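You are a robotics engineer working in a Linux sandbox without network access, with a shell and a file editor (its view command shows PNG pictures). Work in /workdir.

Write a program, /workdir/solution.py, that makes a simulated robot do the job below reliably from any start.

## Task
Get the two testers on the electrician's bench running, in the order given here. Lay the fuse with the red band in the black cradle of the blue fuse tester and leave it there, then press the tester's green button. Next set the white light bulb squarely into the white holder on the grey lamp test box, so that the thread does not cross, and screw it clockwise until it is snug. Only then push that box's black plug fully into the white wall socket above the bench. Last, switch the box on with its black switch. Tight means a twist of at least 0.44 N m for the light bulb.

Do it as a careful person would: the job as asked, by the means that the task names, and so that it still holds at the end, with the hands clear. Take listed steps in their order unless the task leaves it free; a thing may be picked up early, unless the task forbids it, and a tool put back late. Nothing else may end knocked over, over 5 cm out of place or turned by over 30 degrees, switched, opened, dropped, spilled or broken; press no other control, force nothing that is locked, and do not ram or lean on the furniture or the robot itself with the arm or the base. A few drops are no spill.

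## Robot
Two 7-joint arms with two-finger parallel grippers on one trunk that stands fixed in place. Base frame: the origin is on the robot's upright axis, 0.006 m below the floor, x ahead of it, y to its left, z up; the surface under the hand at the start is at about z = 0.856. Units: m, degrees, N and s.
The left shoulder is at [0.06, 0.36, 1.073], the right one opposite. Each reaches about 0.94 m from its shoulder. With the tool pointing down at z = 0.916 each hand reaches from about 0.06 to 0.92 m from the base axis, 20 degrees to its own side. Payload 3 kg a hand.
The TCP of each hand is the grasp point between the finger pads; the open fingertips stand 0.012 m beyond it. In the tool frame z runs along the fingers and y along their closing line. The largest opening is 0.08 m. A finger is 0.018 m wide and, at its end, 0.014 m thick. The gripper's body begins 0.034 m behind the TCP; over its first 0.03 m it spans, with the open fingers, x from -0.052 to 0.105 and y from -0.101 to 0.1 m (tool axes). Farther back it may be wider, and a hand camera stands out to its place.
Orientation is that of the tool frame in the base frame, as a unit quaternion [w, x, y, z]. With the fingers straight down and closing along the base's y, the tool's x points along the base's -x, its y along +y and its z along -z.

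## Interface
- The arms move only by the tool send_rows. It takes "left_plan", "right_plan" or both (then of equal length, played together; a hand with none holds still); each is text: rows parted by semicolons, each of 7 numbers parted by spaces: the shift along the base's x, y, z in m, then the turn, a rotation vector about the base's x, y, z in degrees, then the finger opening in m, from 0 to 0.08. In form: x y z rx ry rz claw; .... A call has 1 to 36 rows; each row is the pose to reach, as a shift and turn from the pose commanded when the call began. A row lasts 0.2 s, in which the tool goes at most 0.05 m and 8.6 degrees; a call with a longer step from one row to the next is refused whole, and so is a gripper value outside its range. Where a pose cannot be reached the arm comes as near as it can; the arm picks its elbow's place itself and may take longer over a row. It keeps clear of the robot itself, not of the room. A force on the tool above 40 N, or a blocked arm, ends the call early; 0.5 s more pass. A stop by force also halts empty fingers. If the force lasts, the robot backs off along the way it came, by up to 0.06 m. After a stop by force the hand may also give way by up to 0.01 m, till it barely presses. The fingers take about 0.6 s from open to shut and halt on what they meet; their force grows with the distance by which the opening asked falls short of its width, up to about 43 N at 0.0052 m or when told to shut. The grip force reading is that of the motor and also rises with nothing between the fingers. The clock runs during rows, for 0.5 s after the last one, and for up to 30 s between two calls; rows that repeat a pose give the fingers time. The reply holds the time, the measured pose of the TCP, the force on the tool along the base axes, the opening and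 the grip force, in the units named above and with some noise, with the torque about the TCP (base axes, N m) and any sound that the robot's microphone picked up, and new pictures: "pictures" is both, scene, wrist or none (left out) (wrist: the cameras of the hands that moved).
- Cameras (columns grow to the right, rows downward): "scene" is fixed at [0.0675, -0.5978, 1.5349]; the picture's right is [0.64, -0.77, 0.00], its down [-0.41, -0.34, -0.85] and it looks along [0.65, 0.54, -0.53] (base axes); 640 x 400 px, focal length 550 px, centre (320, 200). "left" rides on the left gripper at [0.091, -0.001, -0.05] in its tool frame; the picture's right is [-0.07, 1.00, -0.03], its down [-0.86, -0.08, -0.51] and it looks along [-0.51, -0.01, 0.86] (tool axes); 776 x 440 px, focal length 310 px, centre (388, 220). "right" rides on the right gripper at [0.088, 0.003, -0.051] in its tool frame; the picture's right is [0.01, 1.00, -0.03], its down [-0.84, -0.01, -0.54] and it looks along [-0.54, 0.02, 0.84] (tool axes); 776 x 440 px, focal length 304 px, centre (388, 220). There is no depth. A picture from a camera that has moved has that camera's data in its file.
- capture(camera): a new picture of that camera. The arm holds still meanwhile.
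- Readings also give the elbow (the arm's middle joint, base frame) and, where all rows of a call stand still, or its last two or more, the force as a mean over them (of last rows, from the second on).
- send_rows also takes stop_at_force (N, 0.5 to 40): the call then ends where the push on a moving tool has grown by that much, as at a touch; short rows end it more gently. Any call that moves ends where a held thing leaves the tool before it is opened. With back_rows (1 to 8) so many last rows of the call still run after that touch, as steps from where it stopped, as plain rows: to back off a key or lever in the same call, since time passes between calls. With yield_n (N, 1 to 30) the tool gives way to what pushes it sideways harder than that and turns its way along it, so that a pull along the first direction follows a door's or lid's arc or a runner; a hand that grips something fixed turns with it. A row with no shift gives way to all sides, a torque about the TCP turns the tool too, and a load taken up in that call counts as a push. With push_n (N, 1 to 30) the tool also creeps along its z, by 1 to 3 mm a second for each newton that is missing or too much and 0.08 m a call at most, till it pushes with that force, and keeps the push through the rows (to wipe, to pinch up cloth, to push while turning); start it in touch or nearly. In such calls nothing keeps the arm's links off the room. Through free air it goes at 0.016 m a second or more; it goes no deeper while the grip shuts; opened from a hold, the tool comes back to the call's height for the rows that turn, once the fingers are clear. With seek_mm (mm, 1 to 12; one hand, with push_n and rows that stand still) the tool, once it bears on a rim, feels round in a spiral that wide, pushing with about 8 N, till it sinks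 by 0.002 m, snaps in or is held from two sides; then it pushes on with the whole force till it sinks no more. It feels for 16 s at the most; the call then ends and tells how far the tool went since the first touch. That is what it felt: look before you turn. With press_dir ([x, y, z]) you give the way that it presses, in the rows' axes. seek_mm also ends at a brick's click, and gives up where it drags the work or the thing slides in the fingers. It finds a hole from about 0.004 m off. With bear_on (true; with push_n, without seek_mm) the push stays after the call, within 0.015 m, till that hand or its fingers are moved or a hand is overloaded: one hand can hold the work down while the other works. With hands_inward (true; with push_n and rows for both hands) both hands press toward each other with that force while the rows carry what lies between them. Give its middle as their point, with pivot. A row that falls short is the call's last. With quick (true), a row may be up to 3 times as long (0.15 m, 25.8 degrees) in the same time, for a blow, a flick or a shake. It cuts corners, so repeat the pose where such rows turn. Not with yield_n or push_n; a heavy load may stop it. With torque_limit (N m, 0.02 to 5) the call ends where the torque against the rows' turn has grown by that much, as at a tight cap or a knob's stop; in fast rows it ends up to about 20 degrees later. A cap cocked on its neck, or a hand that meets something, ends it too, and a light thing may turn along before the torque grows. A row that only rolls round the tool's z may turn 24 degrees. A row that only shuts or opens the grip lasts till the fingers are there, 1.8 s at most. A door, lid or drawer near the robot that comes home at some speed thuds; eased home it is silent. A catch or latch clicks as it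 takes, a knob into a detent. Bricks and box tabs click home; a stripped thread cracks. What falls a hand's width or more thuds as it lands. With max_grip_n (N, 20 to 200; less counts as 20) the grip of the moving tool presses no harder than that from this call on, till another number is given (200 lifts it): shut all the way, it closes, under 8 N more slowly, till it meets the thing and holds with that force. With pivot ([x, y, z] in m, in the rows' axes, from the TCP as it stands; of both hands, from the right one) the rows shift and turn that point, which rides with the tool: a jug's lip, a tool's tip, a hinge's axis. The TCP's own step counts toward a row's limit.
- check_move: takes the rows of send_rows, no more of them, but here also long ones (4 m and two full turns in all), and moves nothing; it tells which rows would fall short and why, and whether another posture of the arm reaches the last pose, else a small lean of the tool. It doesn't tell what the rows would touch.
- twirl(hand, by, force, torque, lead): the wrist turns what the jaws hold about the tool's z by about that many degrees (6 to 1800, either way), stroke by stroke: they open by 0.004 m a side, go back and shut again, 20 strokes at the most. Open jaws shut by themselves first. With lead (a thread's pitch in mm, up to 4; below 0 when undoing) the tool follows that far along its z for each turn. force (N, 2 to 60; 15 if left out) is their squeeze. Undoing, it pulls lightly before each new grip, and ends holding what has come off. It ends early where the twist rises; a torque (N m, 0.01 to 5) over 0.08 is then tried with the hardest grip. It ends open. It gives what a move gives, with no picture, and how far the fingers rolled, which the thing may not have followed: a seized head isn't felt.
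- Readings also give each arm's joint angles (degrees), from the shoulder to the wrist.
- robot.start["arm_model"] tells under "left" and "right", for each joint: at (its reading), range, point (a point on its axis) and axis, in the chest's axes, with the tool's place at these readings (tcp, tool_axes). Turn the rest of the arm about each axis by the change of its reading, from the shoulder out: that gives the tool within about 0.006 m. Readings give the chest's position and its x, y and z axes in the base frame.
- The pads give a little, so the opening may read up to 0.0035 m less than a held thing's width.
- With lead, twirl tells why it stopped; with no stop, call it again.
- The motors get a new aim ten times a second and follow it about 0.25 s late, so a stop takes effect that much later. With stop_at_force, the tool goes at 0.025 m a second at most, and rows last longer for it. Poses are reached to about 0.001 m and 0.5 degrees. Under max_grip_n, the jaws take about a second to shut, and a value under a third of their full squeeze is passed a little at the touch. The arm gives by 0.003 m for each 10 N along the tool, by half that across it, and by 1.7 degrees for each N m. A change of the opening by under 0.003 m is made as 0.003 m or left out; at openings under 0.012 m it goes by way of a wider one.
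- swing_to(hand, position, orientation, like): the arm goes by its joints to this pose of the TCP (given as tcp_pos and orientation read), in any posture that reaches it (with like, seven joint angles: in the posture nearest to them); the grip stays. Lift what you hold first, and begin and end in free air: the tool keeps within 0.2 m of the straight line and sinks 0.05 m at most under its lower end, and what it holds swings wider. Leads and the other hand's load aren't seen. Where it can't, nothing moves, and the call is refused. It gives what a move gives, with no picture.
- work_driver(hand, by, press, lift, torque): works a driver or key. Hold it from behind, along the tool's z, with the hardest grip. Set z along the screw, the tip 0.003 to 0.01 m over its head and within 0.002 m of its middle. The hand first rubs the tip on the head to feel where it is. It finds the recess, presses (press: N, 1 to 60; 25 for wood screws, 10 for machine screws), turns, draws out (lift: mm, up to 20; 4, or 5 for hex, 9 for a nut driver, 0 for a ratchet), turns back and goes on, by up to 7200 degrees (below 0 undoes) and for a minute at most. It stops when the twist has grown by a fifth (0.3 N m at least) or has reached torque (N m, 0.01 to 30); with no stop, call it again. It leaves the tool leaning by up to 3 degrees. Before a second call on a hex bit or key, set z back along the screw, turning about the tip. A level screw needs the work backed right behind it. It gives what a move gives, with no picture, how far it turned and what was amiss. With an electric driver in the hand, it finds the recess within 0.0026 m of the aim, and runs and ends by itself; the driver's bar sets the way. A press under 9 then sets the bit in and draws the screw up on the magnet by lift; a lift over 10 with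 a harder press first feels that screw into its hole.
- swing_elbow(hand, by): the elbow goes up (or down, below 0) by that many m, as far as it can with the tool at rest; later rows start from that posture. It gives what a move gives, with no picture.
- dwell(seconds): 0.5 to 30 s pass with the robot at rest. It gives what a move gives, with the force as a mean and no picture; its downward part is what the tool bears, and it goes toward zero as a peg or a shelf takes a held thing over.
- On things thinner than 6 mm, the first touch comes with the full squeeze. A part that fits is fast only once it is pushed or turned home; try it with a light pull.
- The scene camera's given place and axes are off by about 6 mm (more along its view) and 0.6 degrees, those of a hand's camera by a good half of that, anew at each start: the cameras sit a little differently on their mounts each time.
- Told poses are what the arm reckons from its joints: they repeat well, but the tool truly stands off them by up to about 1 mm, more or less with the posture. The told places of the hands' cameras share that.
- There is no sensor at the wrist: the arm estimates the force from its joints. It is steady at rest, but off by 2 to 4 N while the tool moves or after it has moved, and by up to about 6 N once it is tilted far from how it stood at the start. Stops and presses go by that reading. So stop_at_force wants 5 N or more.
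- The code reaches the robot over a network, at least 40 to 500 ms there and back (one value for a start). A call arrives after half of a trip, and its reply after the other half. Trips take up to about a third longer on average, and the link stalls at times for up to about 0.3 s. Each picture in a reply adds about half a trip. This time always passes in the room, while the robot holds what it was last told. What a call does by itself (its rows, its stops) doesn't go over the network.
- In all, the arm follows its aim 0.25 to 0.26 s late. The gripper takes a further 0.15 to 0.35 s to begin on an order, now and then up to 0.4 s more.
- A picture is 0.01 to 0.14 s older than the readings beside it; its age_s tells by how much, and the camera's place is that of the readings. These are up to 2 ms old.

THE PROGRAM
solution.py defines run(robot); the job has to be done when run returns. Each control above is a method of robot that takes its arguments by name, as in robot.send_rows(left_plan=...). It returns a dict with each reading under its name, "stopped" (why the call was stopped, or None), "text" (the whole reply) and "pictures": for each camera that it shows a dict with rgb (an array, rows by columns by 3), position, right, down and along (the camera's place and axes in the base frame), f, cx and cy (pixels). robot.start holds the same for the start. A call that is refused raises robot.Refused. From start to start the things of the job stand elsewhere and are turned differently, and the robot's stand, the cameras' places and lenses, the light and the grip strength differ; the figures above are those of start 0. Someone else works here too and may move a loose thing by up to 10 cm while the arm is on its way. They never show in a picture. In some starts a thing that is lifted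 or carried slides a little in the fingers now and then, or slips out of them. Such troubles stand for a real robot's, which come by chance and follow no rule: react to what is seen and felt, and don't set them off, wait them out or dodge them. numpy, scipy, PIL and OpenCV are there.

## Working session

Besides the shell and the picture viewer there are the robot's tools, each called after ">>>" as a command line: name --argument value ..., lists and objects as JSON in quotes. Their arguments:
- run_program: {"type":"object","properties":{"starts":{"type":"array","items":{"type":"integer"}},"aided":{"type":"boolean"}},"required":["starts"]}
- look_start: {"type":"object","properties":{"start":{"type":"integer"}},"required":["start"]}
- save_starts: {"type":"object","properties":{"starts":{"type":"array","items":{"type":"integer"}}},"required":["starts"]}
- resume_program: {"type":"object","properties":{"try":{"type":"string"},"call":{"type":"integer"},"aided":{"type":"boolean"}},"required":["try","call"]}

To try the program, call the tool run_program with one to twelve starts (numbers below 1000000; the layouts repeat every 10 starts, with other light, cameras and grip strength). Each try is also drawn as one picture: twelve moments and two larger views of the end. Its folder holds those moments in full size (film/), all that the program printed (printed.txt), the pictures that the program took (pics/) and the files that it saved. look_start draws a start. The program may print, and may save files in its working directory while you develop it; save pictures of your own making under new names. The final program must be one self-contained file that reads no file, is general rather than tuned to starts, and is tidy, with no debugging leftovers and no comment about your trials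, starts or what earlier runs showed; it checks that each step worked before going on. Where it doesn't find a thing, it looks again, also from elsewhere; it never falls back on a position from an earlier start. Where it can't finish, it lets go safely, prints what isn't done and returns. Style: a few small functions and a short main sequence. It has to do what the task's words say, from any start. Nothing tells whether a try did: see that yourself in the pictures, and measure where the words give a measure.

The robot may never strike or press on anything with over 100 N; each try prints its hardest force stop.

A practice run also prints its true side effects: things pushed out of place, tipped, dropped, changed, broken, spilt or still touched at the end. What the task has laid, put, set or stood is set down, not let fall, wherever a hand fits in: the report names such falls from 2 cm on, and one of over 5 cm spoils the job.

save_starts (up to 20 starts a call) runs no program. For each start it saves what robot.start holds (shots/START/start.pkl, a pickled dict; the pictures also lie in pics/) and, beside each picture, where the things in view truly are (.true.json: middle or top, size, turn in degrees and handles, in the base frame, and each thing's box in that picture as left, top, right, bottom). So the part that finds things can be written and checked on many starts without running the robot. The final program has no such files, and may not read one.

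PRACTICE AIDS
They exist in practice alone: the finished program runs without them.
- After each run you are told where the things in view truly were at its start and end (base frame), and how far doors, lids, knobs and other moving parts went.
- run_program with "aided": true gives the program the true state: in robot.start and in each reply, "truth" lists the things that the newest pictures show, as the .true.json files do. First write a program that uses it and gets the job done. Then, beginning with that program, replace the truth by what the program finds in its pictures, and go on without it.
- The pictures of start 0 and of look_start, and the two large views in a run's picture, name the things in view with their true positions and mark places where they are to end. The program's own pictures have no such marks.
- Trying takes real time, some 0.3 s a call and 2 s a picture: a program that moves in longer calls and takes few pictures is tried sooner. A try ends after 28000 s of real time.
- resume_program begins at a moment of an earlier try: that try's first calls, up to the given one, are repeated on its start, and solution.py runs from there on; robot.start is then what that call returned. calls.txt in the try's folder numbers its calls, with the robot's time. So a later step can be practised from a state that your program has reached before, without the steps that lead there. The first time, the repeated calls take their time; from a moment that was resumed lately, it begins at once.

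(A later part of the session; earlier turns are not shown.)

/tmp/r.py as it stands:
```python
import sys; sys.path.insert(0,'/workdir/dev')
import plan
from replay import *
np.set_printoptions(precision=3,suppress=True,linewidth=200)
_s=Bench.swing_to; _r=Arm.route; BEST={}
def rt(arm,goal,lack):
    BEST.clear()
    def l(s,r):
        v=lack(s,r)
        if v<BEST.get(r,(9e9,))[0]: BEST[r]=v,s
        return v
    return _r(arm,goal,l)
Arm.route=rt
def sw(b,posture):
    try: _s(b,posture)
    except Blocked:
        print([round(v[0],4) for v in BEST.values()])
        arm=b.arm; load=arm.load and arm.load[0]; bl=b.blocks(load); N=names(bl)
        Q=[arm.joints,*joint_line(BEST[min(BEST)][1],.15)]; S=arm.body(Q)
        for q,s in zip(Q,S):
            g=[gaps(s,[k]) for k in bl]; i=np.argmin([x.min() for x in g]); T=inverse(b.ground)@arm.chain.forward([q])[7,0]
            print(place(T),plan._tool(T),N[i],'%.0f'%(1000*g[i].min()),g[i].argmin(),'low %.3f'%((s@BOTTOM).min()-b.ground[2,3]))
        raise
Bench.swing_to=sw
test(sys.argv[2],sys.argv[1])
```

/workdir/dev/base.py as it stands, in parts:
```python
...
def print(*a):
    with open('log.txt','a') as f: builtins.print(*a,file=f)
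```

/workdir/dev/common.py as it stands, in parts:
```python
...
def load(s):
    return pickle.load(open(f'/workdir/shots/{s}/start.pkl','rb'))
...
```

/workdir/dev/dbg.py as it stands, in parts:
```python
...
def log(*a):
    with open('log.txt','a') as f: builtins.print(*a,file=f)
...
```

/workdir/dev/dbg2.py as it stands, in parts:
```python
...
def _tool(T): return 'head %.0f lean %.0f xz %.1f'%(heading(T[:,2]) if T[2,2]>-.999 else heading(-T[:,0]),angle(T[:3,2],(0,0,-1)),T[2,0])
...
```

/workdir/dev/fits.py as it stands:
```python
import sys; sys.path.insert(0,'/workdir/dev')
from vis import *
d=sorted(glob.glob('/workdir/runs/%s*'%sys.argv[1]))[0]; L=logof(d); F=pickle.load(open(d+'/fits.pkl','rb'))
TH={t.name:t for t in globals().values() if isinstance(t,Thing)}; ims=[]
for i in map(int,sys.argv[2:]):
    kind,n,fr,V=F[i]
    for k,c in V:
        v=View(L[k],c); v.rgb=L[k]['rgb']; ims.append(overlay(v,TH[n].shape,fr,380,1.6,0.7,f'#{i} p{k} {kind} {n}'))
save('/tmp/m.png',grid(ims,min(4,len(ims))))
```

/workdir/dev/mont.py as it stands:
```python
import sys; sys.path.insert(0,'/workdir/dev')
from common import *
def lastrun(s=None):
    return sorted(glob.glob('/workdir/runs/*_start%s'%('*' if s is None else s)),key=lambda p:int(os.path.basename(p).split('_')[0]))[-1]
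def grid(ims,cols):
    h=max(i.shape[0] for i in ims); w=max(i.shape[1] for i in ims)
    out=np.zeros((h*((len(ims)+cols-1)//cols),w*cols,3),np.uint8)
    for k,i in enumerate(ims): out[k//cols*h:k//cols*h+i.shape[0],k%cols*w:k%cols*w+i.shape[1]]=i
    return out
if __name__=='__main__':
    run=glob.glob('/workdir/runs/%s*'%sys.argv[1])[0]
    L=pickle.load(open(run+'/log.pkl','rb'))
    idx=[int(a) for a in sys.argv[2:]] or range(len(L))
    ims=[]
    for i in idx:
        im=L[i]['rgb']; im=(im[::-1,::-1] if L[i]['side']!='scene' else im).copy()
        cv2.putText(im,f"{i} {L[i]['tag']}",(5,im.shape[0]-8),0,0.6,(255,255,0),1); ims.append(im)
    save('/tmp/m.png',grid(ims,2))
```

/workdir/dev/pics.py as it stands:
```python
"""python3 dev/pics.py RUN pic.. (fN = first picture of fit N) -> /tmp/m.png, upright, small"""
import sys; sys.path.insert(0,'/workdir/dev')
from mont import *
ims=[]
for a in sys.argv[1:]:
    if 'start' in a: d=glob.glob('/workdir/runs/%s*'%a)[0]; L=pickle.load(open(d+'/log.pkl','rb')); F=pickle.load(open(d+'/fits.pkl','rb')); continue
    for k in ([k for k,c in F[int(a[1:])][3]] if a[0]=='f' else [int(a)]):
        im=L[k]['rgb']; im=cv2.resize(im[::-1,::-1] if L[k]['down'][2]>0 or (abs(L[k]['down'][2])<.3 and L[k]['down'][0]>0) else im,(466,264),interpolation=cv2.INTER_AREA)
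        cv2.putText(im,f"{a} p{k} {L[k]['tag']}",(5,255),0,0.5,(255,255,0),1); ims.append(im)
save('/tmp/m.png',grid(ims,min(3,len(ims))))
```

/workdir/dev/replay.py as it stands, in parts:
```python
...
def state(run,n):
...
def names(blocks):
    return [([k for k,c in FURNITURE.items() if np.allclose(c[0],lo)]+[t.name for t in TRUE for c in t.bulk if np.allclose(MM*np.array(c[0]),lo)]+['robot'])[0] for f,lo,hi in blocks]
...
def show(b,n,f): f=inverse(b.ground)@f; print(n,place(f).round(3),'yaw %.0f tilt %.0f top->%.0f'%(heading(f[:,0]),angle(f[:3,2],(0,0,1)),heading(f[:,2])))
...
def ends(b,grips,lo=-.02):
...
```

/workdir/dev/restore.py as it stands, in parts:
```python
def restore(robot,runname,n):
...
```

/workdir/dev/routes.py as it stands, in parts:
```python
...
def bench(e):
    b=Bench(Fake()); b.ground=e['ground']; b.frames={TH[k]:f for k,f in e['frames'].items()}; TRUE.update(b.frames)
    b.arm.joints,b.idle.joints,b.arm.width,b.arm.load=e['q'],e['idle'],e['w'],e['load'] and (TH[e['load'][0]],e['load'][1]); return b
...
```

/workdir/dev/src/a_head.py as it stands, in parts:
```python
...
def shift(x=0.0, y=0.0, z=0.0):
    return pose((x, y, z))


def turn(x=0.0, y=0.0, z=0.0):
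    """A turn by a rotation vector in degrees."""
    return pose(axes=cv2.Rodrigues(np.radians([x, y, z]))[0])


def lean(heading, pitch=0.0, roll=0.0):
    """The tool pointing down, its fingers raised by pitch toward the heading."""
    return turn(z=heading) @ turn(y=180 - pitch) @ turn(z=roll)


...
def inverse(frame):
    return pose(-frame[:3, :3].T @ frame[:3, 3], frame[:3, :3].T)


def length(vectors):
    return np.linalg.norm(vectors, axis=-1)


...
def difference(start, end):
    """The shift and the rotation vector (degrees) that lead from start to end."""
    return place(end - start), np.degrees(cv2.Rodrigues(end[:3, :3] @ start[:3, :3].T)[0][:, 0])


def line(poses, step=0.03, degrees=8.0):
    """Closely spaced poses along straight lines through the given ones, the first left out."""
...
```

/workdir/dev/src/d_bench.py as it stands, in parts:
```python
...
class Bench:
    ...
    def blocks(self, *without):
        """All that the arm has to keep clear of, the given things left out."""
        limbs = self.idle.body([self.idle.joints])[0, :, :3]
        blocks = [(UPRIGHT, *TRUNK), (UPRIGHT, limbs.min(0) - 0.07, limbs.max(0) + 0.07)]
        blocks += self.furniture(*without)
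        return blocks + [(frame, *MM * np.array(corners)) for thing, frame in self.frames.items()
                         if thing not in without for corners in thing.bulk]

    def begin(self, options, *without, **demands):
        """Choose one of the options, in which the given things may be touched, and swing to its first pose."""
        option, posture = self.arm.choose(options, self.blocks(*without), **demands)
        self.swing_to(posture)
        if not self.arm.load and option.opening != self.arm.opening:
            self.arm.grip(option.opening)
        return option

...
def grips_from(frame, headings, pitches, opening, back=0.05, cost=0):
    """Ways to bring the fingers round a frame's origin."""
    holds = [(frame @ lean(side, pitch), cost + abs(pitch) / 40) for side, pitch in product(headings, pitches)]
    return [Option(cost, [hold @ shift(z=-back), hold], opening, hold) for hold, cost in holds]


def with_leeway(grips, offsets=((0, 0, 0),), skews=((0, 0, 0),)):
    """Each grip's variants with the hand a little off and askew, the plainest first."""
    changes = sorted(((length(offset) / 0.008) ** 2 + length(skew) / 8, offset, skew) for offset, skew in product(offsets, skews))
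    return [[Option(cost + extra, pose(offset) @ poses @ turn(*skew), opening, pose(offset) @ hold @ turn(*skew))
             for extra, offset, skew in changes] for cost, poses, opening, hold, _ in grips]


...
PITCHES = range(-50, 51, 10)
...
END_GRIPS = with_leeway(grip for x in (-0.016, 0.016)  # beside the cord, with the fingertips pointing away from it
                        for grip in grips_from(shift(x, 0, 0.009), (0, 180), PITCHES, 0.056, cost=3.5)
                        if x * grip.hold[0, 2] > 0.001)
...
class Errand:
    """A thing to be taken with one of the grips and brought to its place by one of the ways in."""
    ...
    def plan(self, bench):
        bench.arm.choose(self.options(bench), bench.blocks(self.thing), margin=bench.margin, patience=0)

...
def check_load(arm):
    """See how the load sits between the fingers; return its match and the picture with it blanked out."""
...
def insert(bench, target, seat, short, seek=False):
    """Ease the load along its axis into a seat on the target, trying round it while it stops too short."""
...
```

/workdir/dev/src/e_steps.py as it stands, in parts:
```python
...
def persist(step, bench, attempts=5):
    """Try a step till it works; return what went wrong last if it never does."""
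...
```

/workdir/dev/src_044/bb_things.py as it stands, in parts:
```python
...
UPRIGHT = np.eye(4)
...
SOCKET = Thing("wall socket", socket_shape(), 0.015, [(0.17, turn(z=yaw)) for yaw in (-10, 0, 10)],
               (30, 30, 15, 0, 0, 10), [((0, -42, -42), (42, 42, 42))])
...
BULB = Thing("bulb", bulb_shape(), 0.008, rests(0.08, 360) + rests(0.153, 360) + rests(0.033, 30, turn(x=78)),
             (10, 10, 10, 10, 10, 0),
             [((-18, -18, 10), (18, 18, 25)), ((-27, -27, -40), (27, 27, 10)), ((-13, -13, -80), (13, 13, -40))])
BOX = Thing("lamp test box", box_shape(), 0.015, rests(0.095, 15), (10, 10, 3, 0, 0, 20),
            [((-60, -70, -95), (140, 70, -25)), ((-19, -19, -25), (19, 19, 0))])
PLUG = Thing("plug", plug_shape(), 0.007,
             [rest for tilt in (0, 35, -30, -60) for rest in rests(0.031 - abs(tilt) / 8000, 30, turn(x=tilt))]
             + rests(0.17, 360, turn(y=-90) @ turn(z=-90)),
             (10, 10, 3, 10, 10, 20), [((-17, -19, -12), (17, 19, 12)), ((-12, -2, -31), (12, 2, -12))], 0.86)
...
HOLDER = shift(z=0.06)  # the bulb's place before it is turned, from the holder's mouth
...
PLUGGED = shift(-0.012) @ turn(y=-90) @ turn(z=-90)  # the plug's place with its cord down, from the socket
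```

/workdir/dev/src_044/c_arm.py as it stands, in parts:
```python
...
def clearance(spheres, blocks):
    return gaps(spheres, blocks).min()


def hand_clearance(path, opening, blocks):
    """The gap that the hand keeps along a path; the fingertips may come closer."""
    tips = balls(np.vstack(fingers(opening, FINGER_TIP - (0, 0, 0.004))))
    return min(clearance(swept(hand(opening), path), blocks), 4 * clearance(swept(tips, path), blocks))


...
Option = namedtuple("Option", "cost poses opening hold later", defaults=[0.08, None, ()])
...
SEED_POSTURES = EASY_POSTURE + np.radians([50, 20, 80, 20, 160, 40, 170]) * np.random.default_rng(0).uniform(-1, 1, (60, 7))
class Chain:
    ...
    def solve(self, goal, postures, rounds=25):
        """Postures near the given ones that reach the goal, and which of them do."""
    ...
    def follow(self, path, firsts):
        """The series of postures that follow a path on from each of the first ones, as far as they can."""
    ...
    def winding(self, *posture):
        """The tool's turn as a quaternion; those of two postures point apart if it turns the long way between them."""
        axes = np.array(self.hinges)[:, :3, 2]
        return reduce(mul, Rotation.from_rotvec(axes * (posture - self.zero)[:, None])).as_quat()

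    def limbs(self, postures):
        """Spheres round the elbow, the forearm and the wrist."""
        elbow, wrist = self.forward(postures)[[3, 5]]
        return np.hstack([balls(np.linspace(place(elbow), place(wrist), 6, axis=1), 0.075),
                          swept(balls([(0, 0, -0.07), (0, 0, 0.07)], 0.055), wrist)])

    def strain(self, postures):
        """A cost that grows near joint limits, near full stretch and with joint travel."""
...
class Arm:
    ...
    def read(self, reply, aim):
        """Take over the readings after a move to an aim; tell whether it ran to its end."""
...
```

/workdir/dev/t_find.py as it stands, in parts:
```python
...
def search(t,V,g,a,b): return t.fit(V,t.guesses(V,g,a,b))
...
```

View /tmp/m.png

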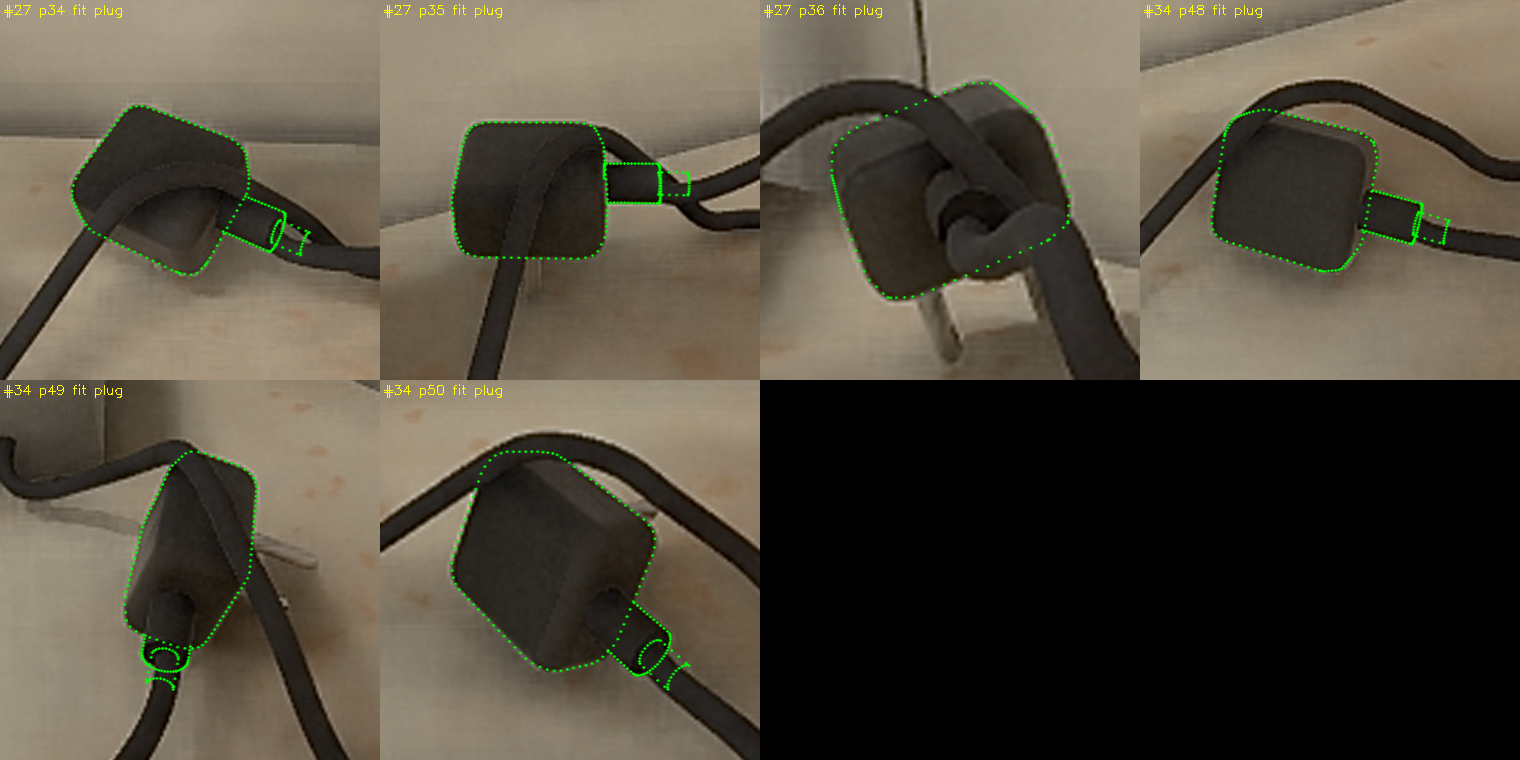

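```bash
cd /workdir; cat > /tmp/t.py <<'EOF'
import sys; sys.path.insert(0,'/workdir/dev')
from replay import *
b,F=state('047_start27',27); b.frames[BULB]=b.frames[BOX]@HOLDER
for n,t in(('plug',PLUG),('box',BOX),('bulb',BULB)): show(b,n,b.frames[t])
bl=b.blocks(PLUG); N=names(bl); P=b.frames[PLUG]
for side in (90,270):
  for pitch in (-30,-20,-10,0,10,20,30):
    row=[]
    for sk in (0,7,14,21,28):
      best=None
      for tw in (-20,-10,0,10,20):
        s=sk*(1 if side==90 else -1)
        for s in (s,-s):
          hold=shift(y=.005,z=.006)@lean(side,pitch)@turn(s,0,tw)
          path=P@np.array([shift(y=.025)@hold@shift(z=-.04),shift(y=.025)@hold,hold])
          h=[hand_clearance(path,.05,[x]) for x in bl]
          if best is None or min(h)>best[0]: best=min(h),N[np.argmin(h)][:4],tw,path
      S,ok=b.arm.chain.solve(best[3][0],SEED_POSTURES); c=np.array([[clearance(b.arm.chain.limbs([s]),[x]) for x in bl] for s in S[ok]])
      row.append('%3.0f %s %3d'%(best[0]*1000,best[1],best[2])+('/%4.0f %s'%(1000*c.min(1).max(),N[c[c.min(1).argmax()].argmin()][:4]) if ok.any() else '/ unreach '))
    print(side,'%3d'%pitch,' | '.join(row),plan._tool(best[3][-1]))
EOF
python3 /tmp/t.py
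```

```text
plug [-0.039  0.067  0.032] yaw -23 tilt 16 top->175
box [-0.079  0.274  0.095] yaw -120 tilt 0 top->0
bulb [-0.079  0.274  0.155] yaw -120 tilt 0 top->0
90 -30 -28 back -10/ unreach  | -21 back -10/ unreach  | -16 back -20/ unreach  | -16 lamp -20/  45 lamp | -22 lamp -20/  39 draw -44/47/+0.5
90 -20 -24 back -10/ unreach  | -17 back -10/ unreach  | -10 back -20/  44 draw | -12 lamp -20/  54 lamp |  -9 bulb -20/  51 lamp -33/44/+0.4
90 -10 -31 draw -20/ unreach  | -20 draw -10/  36 draw |  -6 lamp -20/  59 draw |  -4 lamp -20/  70 draw |  -8 lamp -20/  74 draw -20/43/+0.2
90   0 -15 back -10/  43 draw |  -7 back -20/  61 draw |  -0 lamp -20/  78 draw |  -0 lamp -20/  94 lamp |  -4 lamp -20/  85 sock -7/44/+0.1
90  10 -11 back -20/  71 draw |  -5 wall -20/ 100 draw |  -1 wall -20/ 107 lamp |   1 wall -20/  90 sock |  -7 benc -10/  70 sock 1/47/-0.2
90  20 -15 wall  20/  97 draw | -11 wall -10/ 105 draw |  -7 wall -20/  91 draw |  -5 wall -10/  76 sock | -11 benc -10/  49 sock 12/51/-0.3
90  30 -13 wall  20/  89 part | -12 wall  10/  77 draw |  -5 wall -20/  73 sock |  -5 benc -10/  62 sock | -15 benc -10/  90 part 20/57/-0.5
270 -30 -12 wall  20/  73 draw | -12 wall  10/  77 part |  -5 wall -20/  73 sock |  -5 benc -10/  62 sock | -15 benc -10/  92 draw 20/57/+0.5
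270 -20 -15 wall  20/  44 draw | -11 wall -10/ 108 part |  -7 wall -20/  90 part |  -5 wall -10/  72 lamp | -11 benc -10/  49 sock 12/51/+0.3
270 -10 -11 back -20/  72 draw |  -5 wall -20/  95 draw |  -1 wall -20/  95 lamp |   1 wall -20/  76 lamp |  -7 benc -10/  70 sock 1/47/+0.2
270   0 -15 back -10/  38 draw |  -7 back -20/  57 draw |  -0 lamp -20/  77 draw |  -5 lamp -20/  66 lamp | -10 lamp -10/  88 sock -10/44/-0.0
270  10 -31 draw -20/ unreach  | -20 draw -10/  36 draw | -10 lamp -10/  59 draw | -14 lamp -10/  54 lamp | -19 lamp -10/  67 lamp -23/43/-0.2
270  20 -24 back -10/ unreach  | -17 back -10/ unreach  | -16 lamp -10/  42 bulb | -19 lamp -10/  49 lamp | -24 lamp -10/  30 lamp -36/45/-0.3
270  30 -28 back -10/ unreach  | -21 back -10/ unreach  | -21 lamp -10/ unreach  | -20 lamp -10/  38 bulb | -24 lamp -10/  24 lamp -47/48/-0.5
```

```bash
cd /workdir; python3 dev/pics.py 047_start27 f28 f29 f30 047_start17 f29 f30 f31; cat > /tmp/t.py <<'EOF'
import sys; sys.path.insert(0,'/workdir/dev')
from replay import *
b,F=state('047_start27',27); b.frames[BULB]=b.frames[BOX]@HOLDER
print('end'); ends(b,END_GRIPS)
bl=b.blocks(PLUG); N=names(bl); P=b.frames[PLUG]
for side in (20,30,40,50,60):
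  for pitch in (0,10,20,30):
    row=[]
    for sk in (-21,-14,-7,0,7,14,21):
      hold=shift(z=.008)@lean(side,pitch)@turn(sk,0,0)
      path=P@np.array([hold@shift(z=-.05),hold])
      h=[hand_clearance(path,.07,[x]) for x in bl]
      S,ok=b.arm.chain.solve(path[0],SEED_POSTURES); c=np.array([[clearance(b.arm.chain.limbs([s]),[x]) for x in bl] for s in S[ok]])
      row.append('%3.0f %s'%(min(h)*1000,N[np.argmin(h)][:4])+('/%3.0f'%(1000*c.min(1).max()) if ok.any() else '/ --'))
    print(side,'%3d'%pitch,' | '.join(row))
EOF
python3 /tmp/t.py
```

```text
end
   -14/46/-0.7 -27/90/-0.0 ['6 bench / 68 bench', '38 wall s / 65 drawer', '61 wall s / 70 drawer']
   -12/36/-0.6 -17/90/-0.0 ['14 lamp t / 76 lamp t', '41 wall s / 72 parts ', '64 wall s / 74 drawer']
   -9/26/-0.4 -7/90/-0.0 ['16 lamp t / 83 lamp t', '44 wall s / 63 drawer', '67 wall s / 72 drawer']
   22/7/-0.1 13/90/-0.0 ['13 wall s unreach', '44 wall s / 108 drawer', '67 wall s / 108 parts ']
20   0  -8 wall/ 92 |  -5 wall/ 76 |  -3 wall/ 62 |  -2 wall/ 52 | -19 draw/ 36 | -30 draw/ 21 | -19 draw/ 25
20  10  12 wall/102 |  11 lamp/110 |   5 lamp/112 |  -5 lamp/ 89 |  -9 draw/ 66 | -11 draw/ 59 | -11 lamp/ 61
20  20   7 lamp/ 70 |   2 lamp/ 83 |  -4 lamp/102 | -11 lamp/112 | -12 lamp/100 | -15 lamp/ 83 | -14 lamp/ 67
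20  30  -4 benc/ 68 |  -6 lamp/ 67 | -11 lamp/ 69 | -17 lamp/ 76 | -15 lamp/ 84 | -21 lamp/ 83 | -18 lamp/ 73
30   0 -23 wall/ 78 | -19 wall/ 65 | -14 wall/ 56 | -10 wall/ 52 | -18 draw/ 40 | -27 draw/ 29 | -23 lamp/ 39
30  10  -4 wall/102 |   2 wall/106 |  -1 lamp/108 | -10 lamp/ 94 | -20 lamp/ 75 | -18 lamp/ 67 | -25 lamp/ 66
30  20   7 lamp/ 73 |  -0 lamp/ 85 |  -7 lamp/ 98 | -15 lamp/111 | -24 lamp/111 | -20 lamp/ 97 | -27 lamp/ 79
30  30  -2 benc/ 72 |  -6 lamp/ 73 | -14 lamp/ 72 | -21 lamp/ 70 | -26 lamp/ 77 | -26 lamp/ 82 | -29 lamp/ 77
40   0 -37 wall/ -- | -30 wall/ 52 | -24 wall/ 50 | -17 wall/ 53 | -21 lamp/ 44 | -27 lamp/ 39 | -29 lamp/ 52
40  10 -18 wall/101 | -10 wall/101 |  -3 lamp/102 | -14 lamp/ 98 | -25 lamp/ 84 | -29 lamp/ 75 | -32 lamp/ 72
40  20   0 wall/ 85 |  -0 lamp/ 90 |  -9 lamp/ 97 | -19 lamp/105 | -29 lamp/107 | -30 lamp/103 | -36 lamp/ 93
40  30   1 benc/ 72 |  -6 lamp/ 71 | -16 lamp/ 77 | -25 lamp/ 73 | -34 lamp/ 69 | -31 lamp/ 76 | -40 lamp/ 80
50   0 -49 wall/ -- | -40 wall/ -- | -31 wall/ 43 | -21 wall/ 53 | -25 lamp/ 49 | -32 lamp/ 46 | -34 lamp/ 63
50  10 -31 wall/ 90 | -21 wall/ 90 | -11 wall/ 95 | -17 lamp/102 | -25 lamp/ 92 | -30 lamp/ 84 | -34 lamp/ 84
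50  20 -13 wall/ 99 |  -2 wall/ 98 |  -6 lamp/101 | -14 lamp/103 | -22 lamp/107 | -30 lamp/ 97 | -34 lamp/ 92
50  30   4 wall/ 77 |   3 lamp/ 69 |  -6 lamp/ 71 | -15 lamp/ 76 | -24 lamp/ 69 | -32 lamp/ 68 | -32 lamp/ 77
60   0 -40 wall/ -- | -33 wall/ -- | -22 wall/ 36 | -12 lamp/ 53 | -24 lamp/ 54 | -35 lamp/ 53 | -33 lamp/ 69
60  10 -42 wall/ -- | -30 wall/ 77 | -18 wall/ 87 | -13 lamp/100 | -24 lamp/ 99 | -31 lamp/ 95 | -34 lamp/ 96
60  20 -26 wall/102 | -12 wall/101 |  -4 lamp/106 | -14 lamp/103 | -21 lamp/101 | -27 lamp/ 94 | -33 lamp/ 85
60  30 -10 wall/ 84 |   4 wall/ 73 |   1 lamp/ 70 |  -8 lamp/ 76 | -16 lamp/ 72 | -24 lamp/ 64 | -31 lamp/ 58
```

View /tmp/m.png

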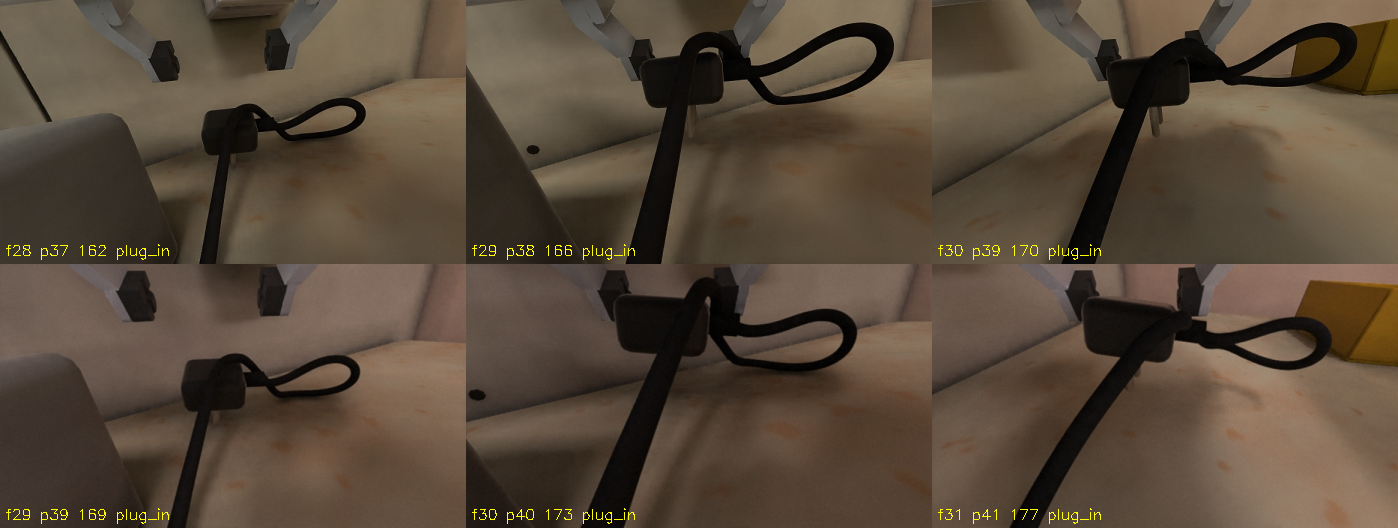

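```bash
cd /workdir; cat dev/restore.py dev/x_far.py dev/nofuse.py; grep -n '## plug_in' runs/047_start27/log.txt runs/047_start17/log.txt runs/044_start7/log.txt; python3 dev/pics.py 047_start27 f27 f29; python3 - <<'EOF'
import pickle,cv2,numpy as np
L=pickle.load(open('/workdir/runs/047_start27/log.pkl','rb'))
ims=[]
for k in (37,38,39):
    im=L[k]['rgb'][::-1,::-1][0:260,260:720]; im=(255*(im/255.)**.5).astype(np.uint8); ims.append(cv2.resize(im,None,fx=1.6,fy=1.6,interpolation=cv2.INTER_CUBIC))
im=L[35]['rgb'][::-1,::-1][130:390,260:720]; ims.append(cv2.resize((255*(im/255.)**.5).astype(np.uint8),None,fx=1.6,fy=1.6,interpolation=cv2.INTER_CUBIC))
cv2.imwrite('/tmp/m.png',np.vstack([np.hstack(ims[:2]),np.hstack(ims[2:])])[...,::-1])
EOF
```

```text
def restore(robot,runname,n):
    F=pickle.load(open(f'/workdir/runs/{runname}/fits.pkl','rb')); TH={t.name:t for t in globals().values() if isinstance(t,Thing)}; b=Bench(robot)
    L=pickle.load(open(f'/workdir/runs/{runname}/log.pkl','rb'))
    for kind,name,fr,V in F[:n+1]:
        if kind=='fit': b.frames[TH[name]]=fr
        if kind=='fit' and name=='wall socket': b.ground=raised(fr,-.17)
    k,cam=V[-1]; p=L[k]; r=p['reply']; w,x,y,z=r['right_orientation']; T=pose(r['right_tcp_pos'],Rotation.from_quat([x,y,z,w]).as_matrix())
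    told=pose(p['position'],np.transpose([p[a] for a in('right','down','along')])); b.arm.mount_error=inverse(T)@cam@inverse(told)@T
    b.arm.aim=b.arm.tool
    if kind=='held': b.arm.load=TH[name],inverse(fr)@b.arm.tool; b.arm.opening=0
    return b

SIDE_GRIPS = with_leeway(grips_from(shift(z=0.004), (40,220), PITCHES, 0.068),[(0, 0, 0), (0, 0, 0.007)],[(a,0,0) for a in (0,7,-7)])
def run(robot):
    b=restore(robot,RUN,FIT); b.frames[BULB]=b.locate(BOX,20)@HOLDER
    for s in (plug_in,switch_on):
        if persist(s,b,2): break

STEPS=[s for s in STEPS if s not in (lay_the_fuse,press_the_button)]

runs/047_start27/log.txt:195:## plug_in call 144 cpu 39
runs/047_start27/log.txt:488:## plug_in call 205 cpu 69
runs/047_start27/log.txt:626:## plug_in call 216 cpu 80
runs/047_start27/log.txt:764:## plug_in call 226 cpu 91
runs/047_start27/log.txt:910:## plug_in call 237 cpu 103
runs/047_start17/log.txt:210:## plug_in call 157 cpu 42
runs/047_start17/log.txt:470:## plug_in call 197 cpu 70
runs/047_start17/log.txt:650:## plug_in call 244 cpu 100
runs/047_start17/log.txt:679:## plug_in call 266 cpu 104
runs/047_start17/log.txt:706:## plug_in call 286 cpu 107
runs/044_start7/log.txt:198:## plug_in call 146 cpu 39
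runs/044_start7/log.txt:306:## plug_in call 193 cpu 48
runs/044_start7/log.txt:333:## plug_in call 213 cpu 52
runs/044_start7/log.txt:467:## plug_in call 224 cpu 59
runs/044_start7/log.txt:597:## plug_in call 231 cpu 66
```

View /tmp/m.png

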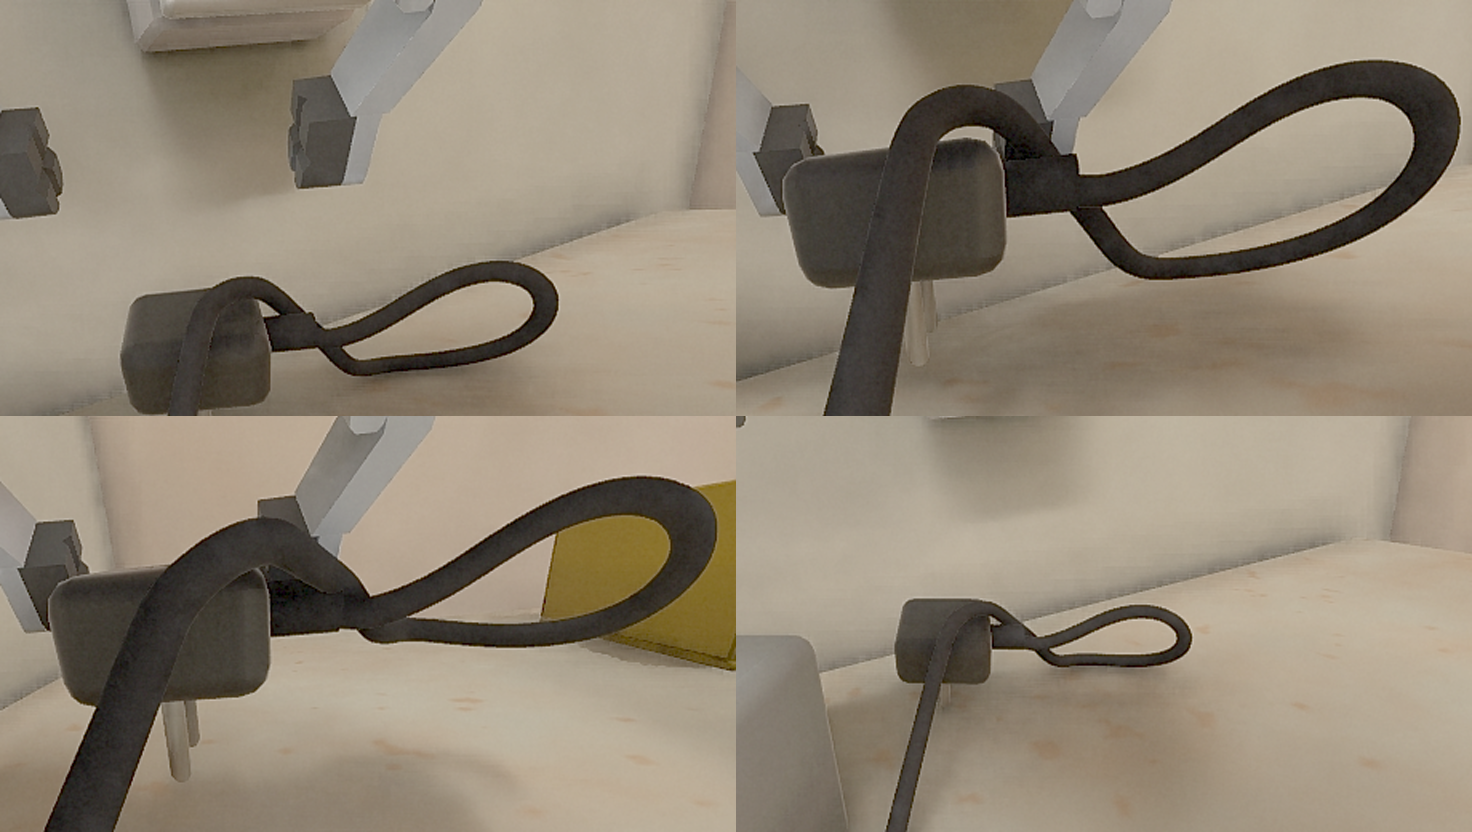

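```bash
cd /workdir; cat > dev/x_end.py <<'EOF'

END_GRIPS = with_leeway(grip._replace(poses=[shift(1.25 * x, 0, 0.04) @ grip.hold, grip.hold]) for x in (-0.016, 0.016)
                        for grip in grips_from(shift(x, 0, 0.007), (0, 180), PITCHES, 0.052, cost=3.5)
                        if x * grip.hold[0, 2] > -0.001)
SIDE_GRIPS = END_GRIPS
def run(robot):
    b=restore(robot,RUN,FIT); b.frames[BULB]=b.frames[BOX]@HOLDER
    for s in (plug_in,switch_on):
        if persist(s,b,1): break
EOF
echo "RUN,FIT='047_start17',28" > /tmp/r.py; dev/mk dev/restore.py /tmp/r.py dev/x_end.py
```

```text
(no output)
```

>>> resume_program --try "047_start17" --call 166 --aided true

```text
start 17: the program ran to its end; ended at 324 s after 17 calls; force stops 0; side effects: lamp tester plug is still touched; picture: runs/048_start17/film.png
truly, at the start (base frame, m): red fuse middle [0.395, 0.271, 0.864], turned 54.0 degrees; fuse cradle top [0.497, 0.288, 0.897], turned -86.0 degrees; fuse test button middle [0.585, 0.249, 0.901], slid to -0.0 (shut 0.0, open 0.004); lamp test box middle [0.842, -0.09, 0.903], turned -117.0 degrees; lamp test box plug middle [0.917, -0.258, 0.878], turned -13.0 degrees; lamp test box socket middle [0.963, -0.324, 1.026], turned -85.0 degrees; lamp test switch middle [0.746, -0.098, 0.885], turned to -0.0 degrees (shut 0.0, open 50.0); earths drawer middle [0.857, -0.132, 1.378], slid to 0.0254 (shut 0.0, open 0.128); markers drawer middle [0.857, -0.132, 1.248], slid to 0.0253 (shut 0.0, open 0.128); saddles drawer middle [0.882, -0.13, 1.313], slid to -0.0 (shut 0.0, open 0.128); cable connector middle [0.803, 0.244, 1.369], turned -102.0 degrees; crimps drawer middle [0.875, -0.03, 1.313], slid to 0.0 (shut 0.0,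 open 0.128); caps drawer middle [0.833, 0.168, 1.313], slid to 0.0255 (shut 0.0, open 0.128); studs drawer middle [0.875, -0.03, 1.378], slid to 0.0 (shut 0.0, open 0.128); lock rings drawer middle [0.875, -0.03, 1.248], slid to 0.0 (shut 0.0, open 0.128); ties packet middle [0.824, 0.066, 1.441], turned -89.0 degrees
truly, at the end (base frame, m): red fuse middle [0.496, 0.29, 0.906], turned 95.0 degrees; fuse cradle top [0.497, 0.288, 0.897], turned -86.0 degrees; fuse test button middle [0.585, 0.249, 0.901], slid to -0.0 (shut 0.0, open 0.004); lamp test box middle [0.842, -0.091, 0.903], turned -116.0 degrees; lamp test box plug middle [0.914, -0.259, 0.89], turned -23.0 degrees; lamp test box socket middle [0.963, -0.324, 1.026], turned -85.0 degrees; lamp test switch middle [0.746, -0.1, 0.885], turned to -0.0 degrees (shut 0.0, open 50.0); lamp test box cord middle [0.883, -0.289, 0.888]; light bulb middle [0.859, -0.055, 0.981], turned 80.0 degrees; double socket plate middle [0.561, -0.254, 0.869], turned -84.0 degrees; double socket plate middle [0.56, -0.253, 0.86], turned -87.0 degrees; markers drawer middle [0.857, -0.132, 1.248], slid to 0.0253 (shut 0.0, open 0.128); cable connector middle [0.627, -0.536, 0.866], turned 4.0 degrees; lock rings drawer middle [0.875, -0.03, 1.248], slid to 0.0 (shut 0.0, open 0.128); voltage pen middle [0.48, 0.509, 0.865], turned -75.0 degrees; saddles drawer middle [0.882, -0.13, 1.313], slid to -0.0 (shut 0.0, open 0.128)
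truly, parts that move: fuse test button slides from 0 (shut) to 4 (open) mm: -0 at the start, -0 to 2.7 on the way, -0 at the end; lamp test switch turns from 0 (shut) to 50 (open) degrees: -0 at the start, -0 to -0 on the way, -0 at the end; earths drawer slides from 0 (shut) to 128 (open) mm: 25.4 at the start, 25.4 to 25.4 on the way, 25.4 at the end; markers drawer slides from 0 (shut) to 128 (open) mm: 25.3 at the start, 25.3 to 25.3 on the way, 25.3 at the end; saddles drawer slides from 0 (shut) to 128 (open) mm: -0 at the start, -0 to -0 on the way, -0 at the end; crimps drawer slides from 0 (shut) to 128 (open) mm: 0 at the start, 0 to 0 on the way, 0 at the end; caps drawer slides from 0 (shut) to 128 (open) mm: 25.5 at the start, 25.5 to 25.5 on the way, 25.5 at the end; studs drawer slides from 0 (shut) to 128 (open) mm: 0 at the start, 0 to 0 on the way, 0 at the end
```

```bash
cd /workdir; A='## plug_in' W=170 dev/lg 048 '^[!]|FAILED|chose|slide|route|fit plug|held'
```

```text
=== 048_start17
#0 [9] fit plug sup 0.63 ev 123 err [-0.5 -0.3 0.2] yaw -20 tilt 13.6 (true -19 16)
# chose cost 4.0 -13/33/-0.5 -> -17/90/-0.0 gap 7 39 open 0.052
#2 [17] held plug sup 0.48 ev 17 err [0.4 1.2 -2.6] yaw -21 tilt 7.3 (true -23 15)
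# slide [-0.4 1.5 3.5] [-0.6 8.8 2.2] w 0.04
#! FAILED the right hand finds no clear way
```

```bash
cd /workdir; python3 dev/fits.py 048 1 2; tail -5 runs/048_start17/log.txt | cut -c1-200
```

```text
.17 picture 5
#2 [17] held plug sup 0.48 ev 17 err [ 0.4  1.2 -2.6] yaw -21 tilt 7.3 (true -23 15)
#    slide [-0.4  1.5  3.5] [-0.6  8.8  2.2] w 0.04
#! FAILED the right hand finds no clear way
cpu 3 pictures 6
```

View /tmp/m.png

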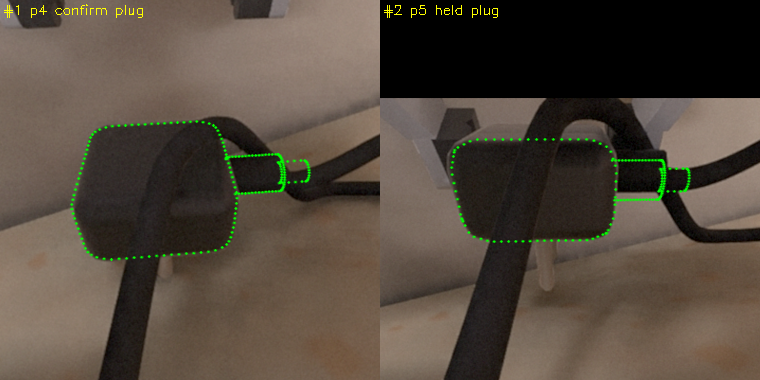

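```bash
cd /workdir; cat dev/t_held.py; cat > /tmp/t.py <<'EOF'
import sys; sys.path.insert(0,'/workdir/dev')
from replay import *
b,F=state('047_start17',28); b.frames[BULB]=b.frames[BOX]@HOLDER
L=pickle.load(open('/workdir/runs/048_start17/log.pkl','rb')); b.arm.read(L[-1]['reply'],UPRIGHT); a=b.arm
print(np.degrees(a.joints).round())
bl=b.blocks(PLUG); N=names(bl); home=b.frames[SOCKET]@PLUGGED
for p in (0,10,20,25,30,35,40):
    T=home@shift(z=.028)@shift(.016,0,.007)@lean(0,p)
    S,ok=a.chain.solve(T,SEED_POSTURES); S=S[ok]
    W=np.array([a.chain.winding(*s)@a.chain.winding(*a.joints) for s in S])
    P=a.chain.follow(line([T,home@shift(z=.005)@shift(.016,0,.007)@lean(0,p)]),S[W>0]) if (W>0).any() else []
    print(p,plan._tool(T),len(S),(W>0).sum(),len(P),[np.degrees(s[0]).round() for s in P[:2]],[round(1000*clearance(a.chain.limbs(s),bl)) for s in P[:6]])
print(np.degrees(a.chain.low).round(),np.degrees(a.chain.high).round())
EOF
python3 /tmp/t.py; grep -h "held plug" runs/0{3,4}*/log.txt | awk '{print}' | python3 -c "
import sys,re,numpy as np
R=[]
for l in sys.stdin:
    m=re.search(r'sup (\S+) ev (\S+) err \[(.*?)\]',l)
    if m: R.append((float(m[1]),np.linalg.norm([float(x) for x in m[3].split()])))
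R=np.array(R)
for lo in np.arange(.1,.9,.1):
    e=R[(R[:,0]>=lo)&(R[:,0]<lo+.1),1]
    if len(e): print('%.1f'%lo,len(e),np.percentile(e,[50,75,90,100]).round(1))
"
```

```text
import sys,time,re; sys.path.insert(0,'/workdir/dev')
from cases import *
for th,off in ((PLUG,-.0095),(BULB,-.0265),(FUSE,0)):
  n=0
  for c in cases(th.name,['held'],sys.argv[1:]):
    v=c.views[0]; r,i=c.id.split('#'); s=re.search(r'^#%s \[.*\n#    slide \[(.*)\] \[(.*)\]'%i,open('/workdir/runs/%s/log.txt'%r.replace('_','_start')).read(),re.M)
    mv,sp=(np.array(g.split(),float) for g in s.groups()); H=inverse(v.tool)@c.frame; grip=inverse(pose(place(H)-mv/1000,(turn(*-sp)@H)[:3,:3])); n+=1
    m=th.fit_in_hand(v,v.tool,grip); e=1000*length(apply(m.frame,(0,0,off))-c.t['centre']); t=angle(m.frame[:3,2],(0,0,1))
    if e>3 or abs(t-c.t.get('tilt',0))>4: print(th.name,c.id,'true',c.t['yaw'],c.t.get('tilt'),'| %.2f e%.1f y%.0f t%.0f'%(m.support,e,heading(m.frame[:,0]),t),flush=True)
  print(th.name,n)
[ 17.  60. -16.  61.   1.  28.  32.]
0 3/90/-0.0 0 0 0 [] []
10 -7/90/-0.0 14 0 0 [] []
20 -17/90/-0.0 28 13 13 [array([ 40.,  79., -60.,  77.,  44., -29., 114.]), array([ 40.,  80., -60.,  77.,  43., -29., 115.])] [6, 6, 5, 5, 6, 6]
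25 -22/90/-0.0 31 17 0 [] []
30 -27/90/-0.0 15 0 0 [] []
35 -32/90/-0.0 15 0 0 [] []
40 -37/90/-0.0 15 0 0 [] []
[-118.  -95. -135.    6. -164.  -33. -209.] [118.  95. 135. 163. 164. 150. 119.]
0.4 17 [1.8 2.9 5.8 9.5]
0.5 34 [ 1.5  2.8  5.4 15.5]
0.6 49 [ 1.   1.9  3.8 12.3]
0.7 23 [ 1.7  2.7  4.6 14.8]
```

```bash
cd /workdir; cat > /tmp/t.py <<'EOF'
import sys; sys.path.insert(0,'/workdir/dev')
from replay import *
b,F=state('047_start17',28); b.frames[BULB]=b.frames[BOX]@HOLDER; a=b.arm
bl=b.blocks(PLUG); N=names(bl); home=b.frames[SOCKET]@PLUGGED; P=b.frames[PLUG]
def leg(path):
    path=line([path[0],*path]); h=[hand_clearance(path,.052,[x]) for x in bl]
    S,ok=a.chain.solve(path[0],SEED_POSTURES); T=a.chain.follow(path,S[ok]); C=[[clearance(a.chain.limbs(s),[x]) for x in bl] for s in T]
    return '%3.0f %s'%(1000*min(h),N[np.argmin(h)][:6]),[(min(c),N[np.argmin(c)][:6],s) for c,s in zip(C,T)]
for cam in (0,180):
  for p in (-10,0,10,20,30,40,50):
    hold=shift(.016,0,.007)@lean(0,p,cam)
    h1,T1=leg(P@np.array([shift(.02,0,.04)@hold,hold])); h2,T2=leg(home@np.array([shift(z=.028)@hold,shift(z=.005)@hold]))
    s='%3d %3d pick %s %d '%(cam,p,h1,len(T1))
    ref=np.radians([17,60,-16,61,1,28,32-cam])
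    if T1: t=max(T1,key=lambda t:t[0]); s+='%.0f %s'%(1000*t[0],np.degrees(t[2][-1]).round().astype(int)); ref=t[2][-1]
    s+=' | home %s '%h2
    for sg in (1,-1):
        T=[t for t in T2 if sg*a.chain.winding(*t[2][0])@a.chain.winding(*ref)>0]
        if T: t=max(T,key=lambda t:min(t[0],.04)-.01*a.chain.strain(t[2])); s+='w%+d %d %.0f %s %s '%(sg,len(T),1000*t[0],t[1],np.degrees(t[2][-1]).round().astype(int))
    print(s)
EOF
python3 /tmp/t.py
```

```text
  0 -10 pick -26 wall s 0  | home  42 wall s w+1 28 110 drawer [-27  56  41  69 148  23 -94] 
  0   0 pick -12 wall s 0  | home  44 wall s 
  0  10 pick  -2 wall s 44 69 [-15  77  57  45 -73  57  48] | home  42 wall s w-1 14 64 drawer [  29   56  -41   70 -158   24  -77] 
  0  20 pick   8 wall s 44 73 [-20  74  55  57 -85  48  61] | home  39 wall s w+1 13 6 bench [ 37  85 -63  66  53 -23 109] w-1 15 41 drawer [  11   48  -11   73 -142   33 -115] 
  0  30 pick   6 bench 41 68 [-16  67  40  62 -88  35  75] | home  36 wall s w-1 15 45 drawer [  -9   50   21   75 -139   50 -138] 
  0  40 pick -14 bench 40 52 [  1  60   7  64 -84  20  95] | home  33 wall s w-1 15 41 drawer [ -18   58   41   73 -141   67 -150] 
  0  50 pick -32 bench 34 48 [  -7   61   21   65 -117   29  116] | home  15 back w w-1 15 34 drawer [ -17   66   50   66 -143   79 -158] 
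180 -10 pick -43 back w 0  | home  42 wall s w-1 21 112 drawer [-29  58  45  69 148  21  83] 
180   0 pick -29 back w 0  | home  44 wall s 
180  10 pick -31 wall s 24 69 [ -15   78   58   45  -74   57 -132] | home  42 wall s w+1 20 62 drawer [  28   55  -39   70 -159   24  102] 
180  20 pick -28 wall s 24 73 [ -20   74   55   57  -85   47 -119] | home  39 wall s w+1 29 46 drawer [   4   47   -1   74 -144   36   61] 
180  30 pick -18 wall s 27 68 [ -17   67   41   62  -89   36 -105] | home  36 wall s w+1 23 42 drawer [  -5   49   14   74 -136   48   45] 
180  40 pick -23 lamp t 25 52 [ -3  60  14  64 -90  22 -85] | home  26 wall s w+1 31 40 drawer [ -16   57   38   73 -139   66   31] 
180  50 pick -42 lamp t 27 60 [ 17  62 -21  63 -92  12 -57] | home  15 wall s w+1 29 44 drawer [ 46  85 -80  67 -23  27  16] 
```

```bash
cd /workdir; cat >> dev/x_end.py <<'EOF'
def carry(self, bench):
    arm = bench.arm
    for _ in range(3):
        grip = arm.load[1]
        options = [Option(way.cost, way.poses @ grip, arm.width + 0.01) for way in self.ways]
        way = bench.begin(options, self.thing, margin=-0.002)
        check_load(arm)
        if length(difference(grip, arm.load[1])[1]) < 8:
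            break
    return way.poses @ inverse(grip)
Errand.carry=carry
EOF
dev/mk dev/restore.py /tmp/r.py dev/x_end.py; cat >> /tmp/t.py <<'EOF'
print()
for p in (15,20,25,30,35):
    hold=shift(.016,0,.007)@lean(0,p)
    h1,T1=leg(P@np.array([shift(.02,0,.04)@hold,hold]))
    T=[t for t in T1 if a.chain.winding(*t[2][0])@a.chain.winding(*np.radians([17,60,-16,61,1,28,32]))<0]
    print(p,h1,len(T),[(round(1000*t[0]),np.degrees(t[2][-1]).round().astype(int).tolist()) for t in T[:3]])
EOF
python3 /tmp/t.py | tail -5
```

```text
15   3 wall s 0 []
20   8 wall s 0 []
25  14 wall s 0 []
30   6 bench 0 []
35  -4 bench 0 []
```

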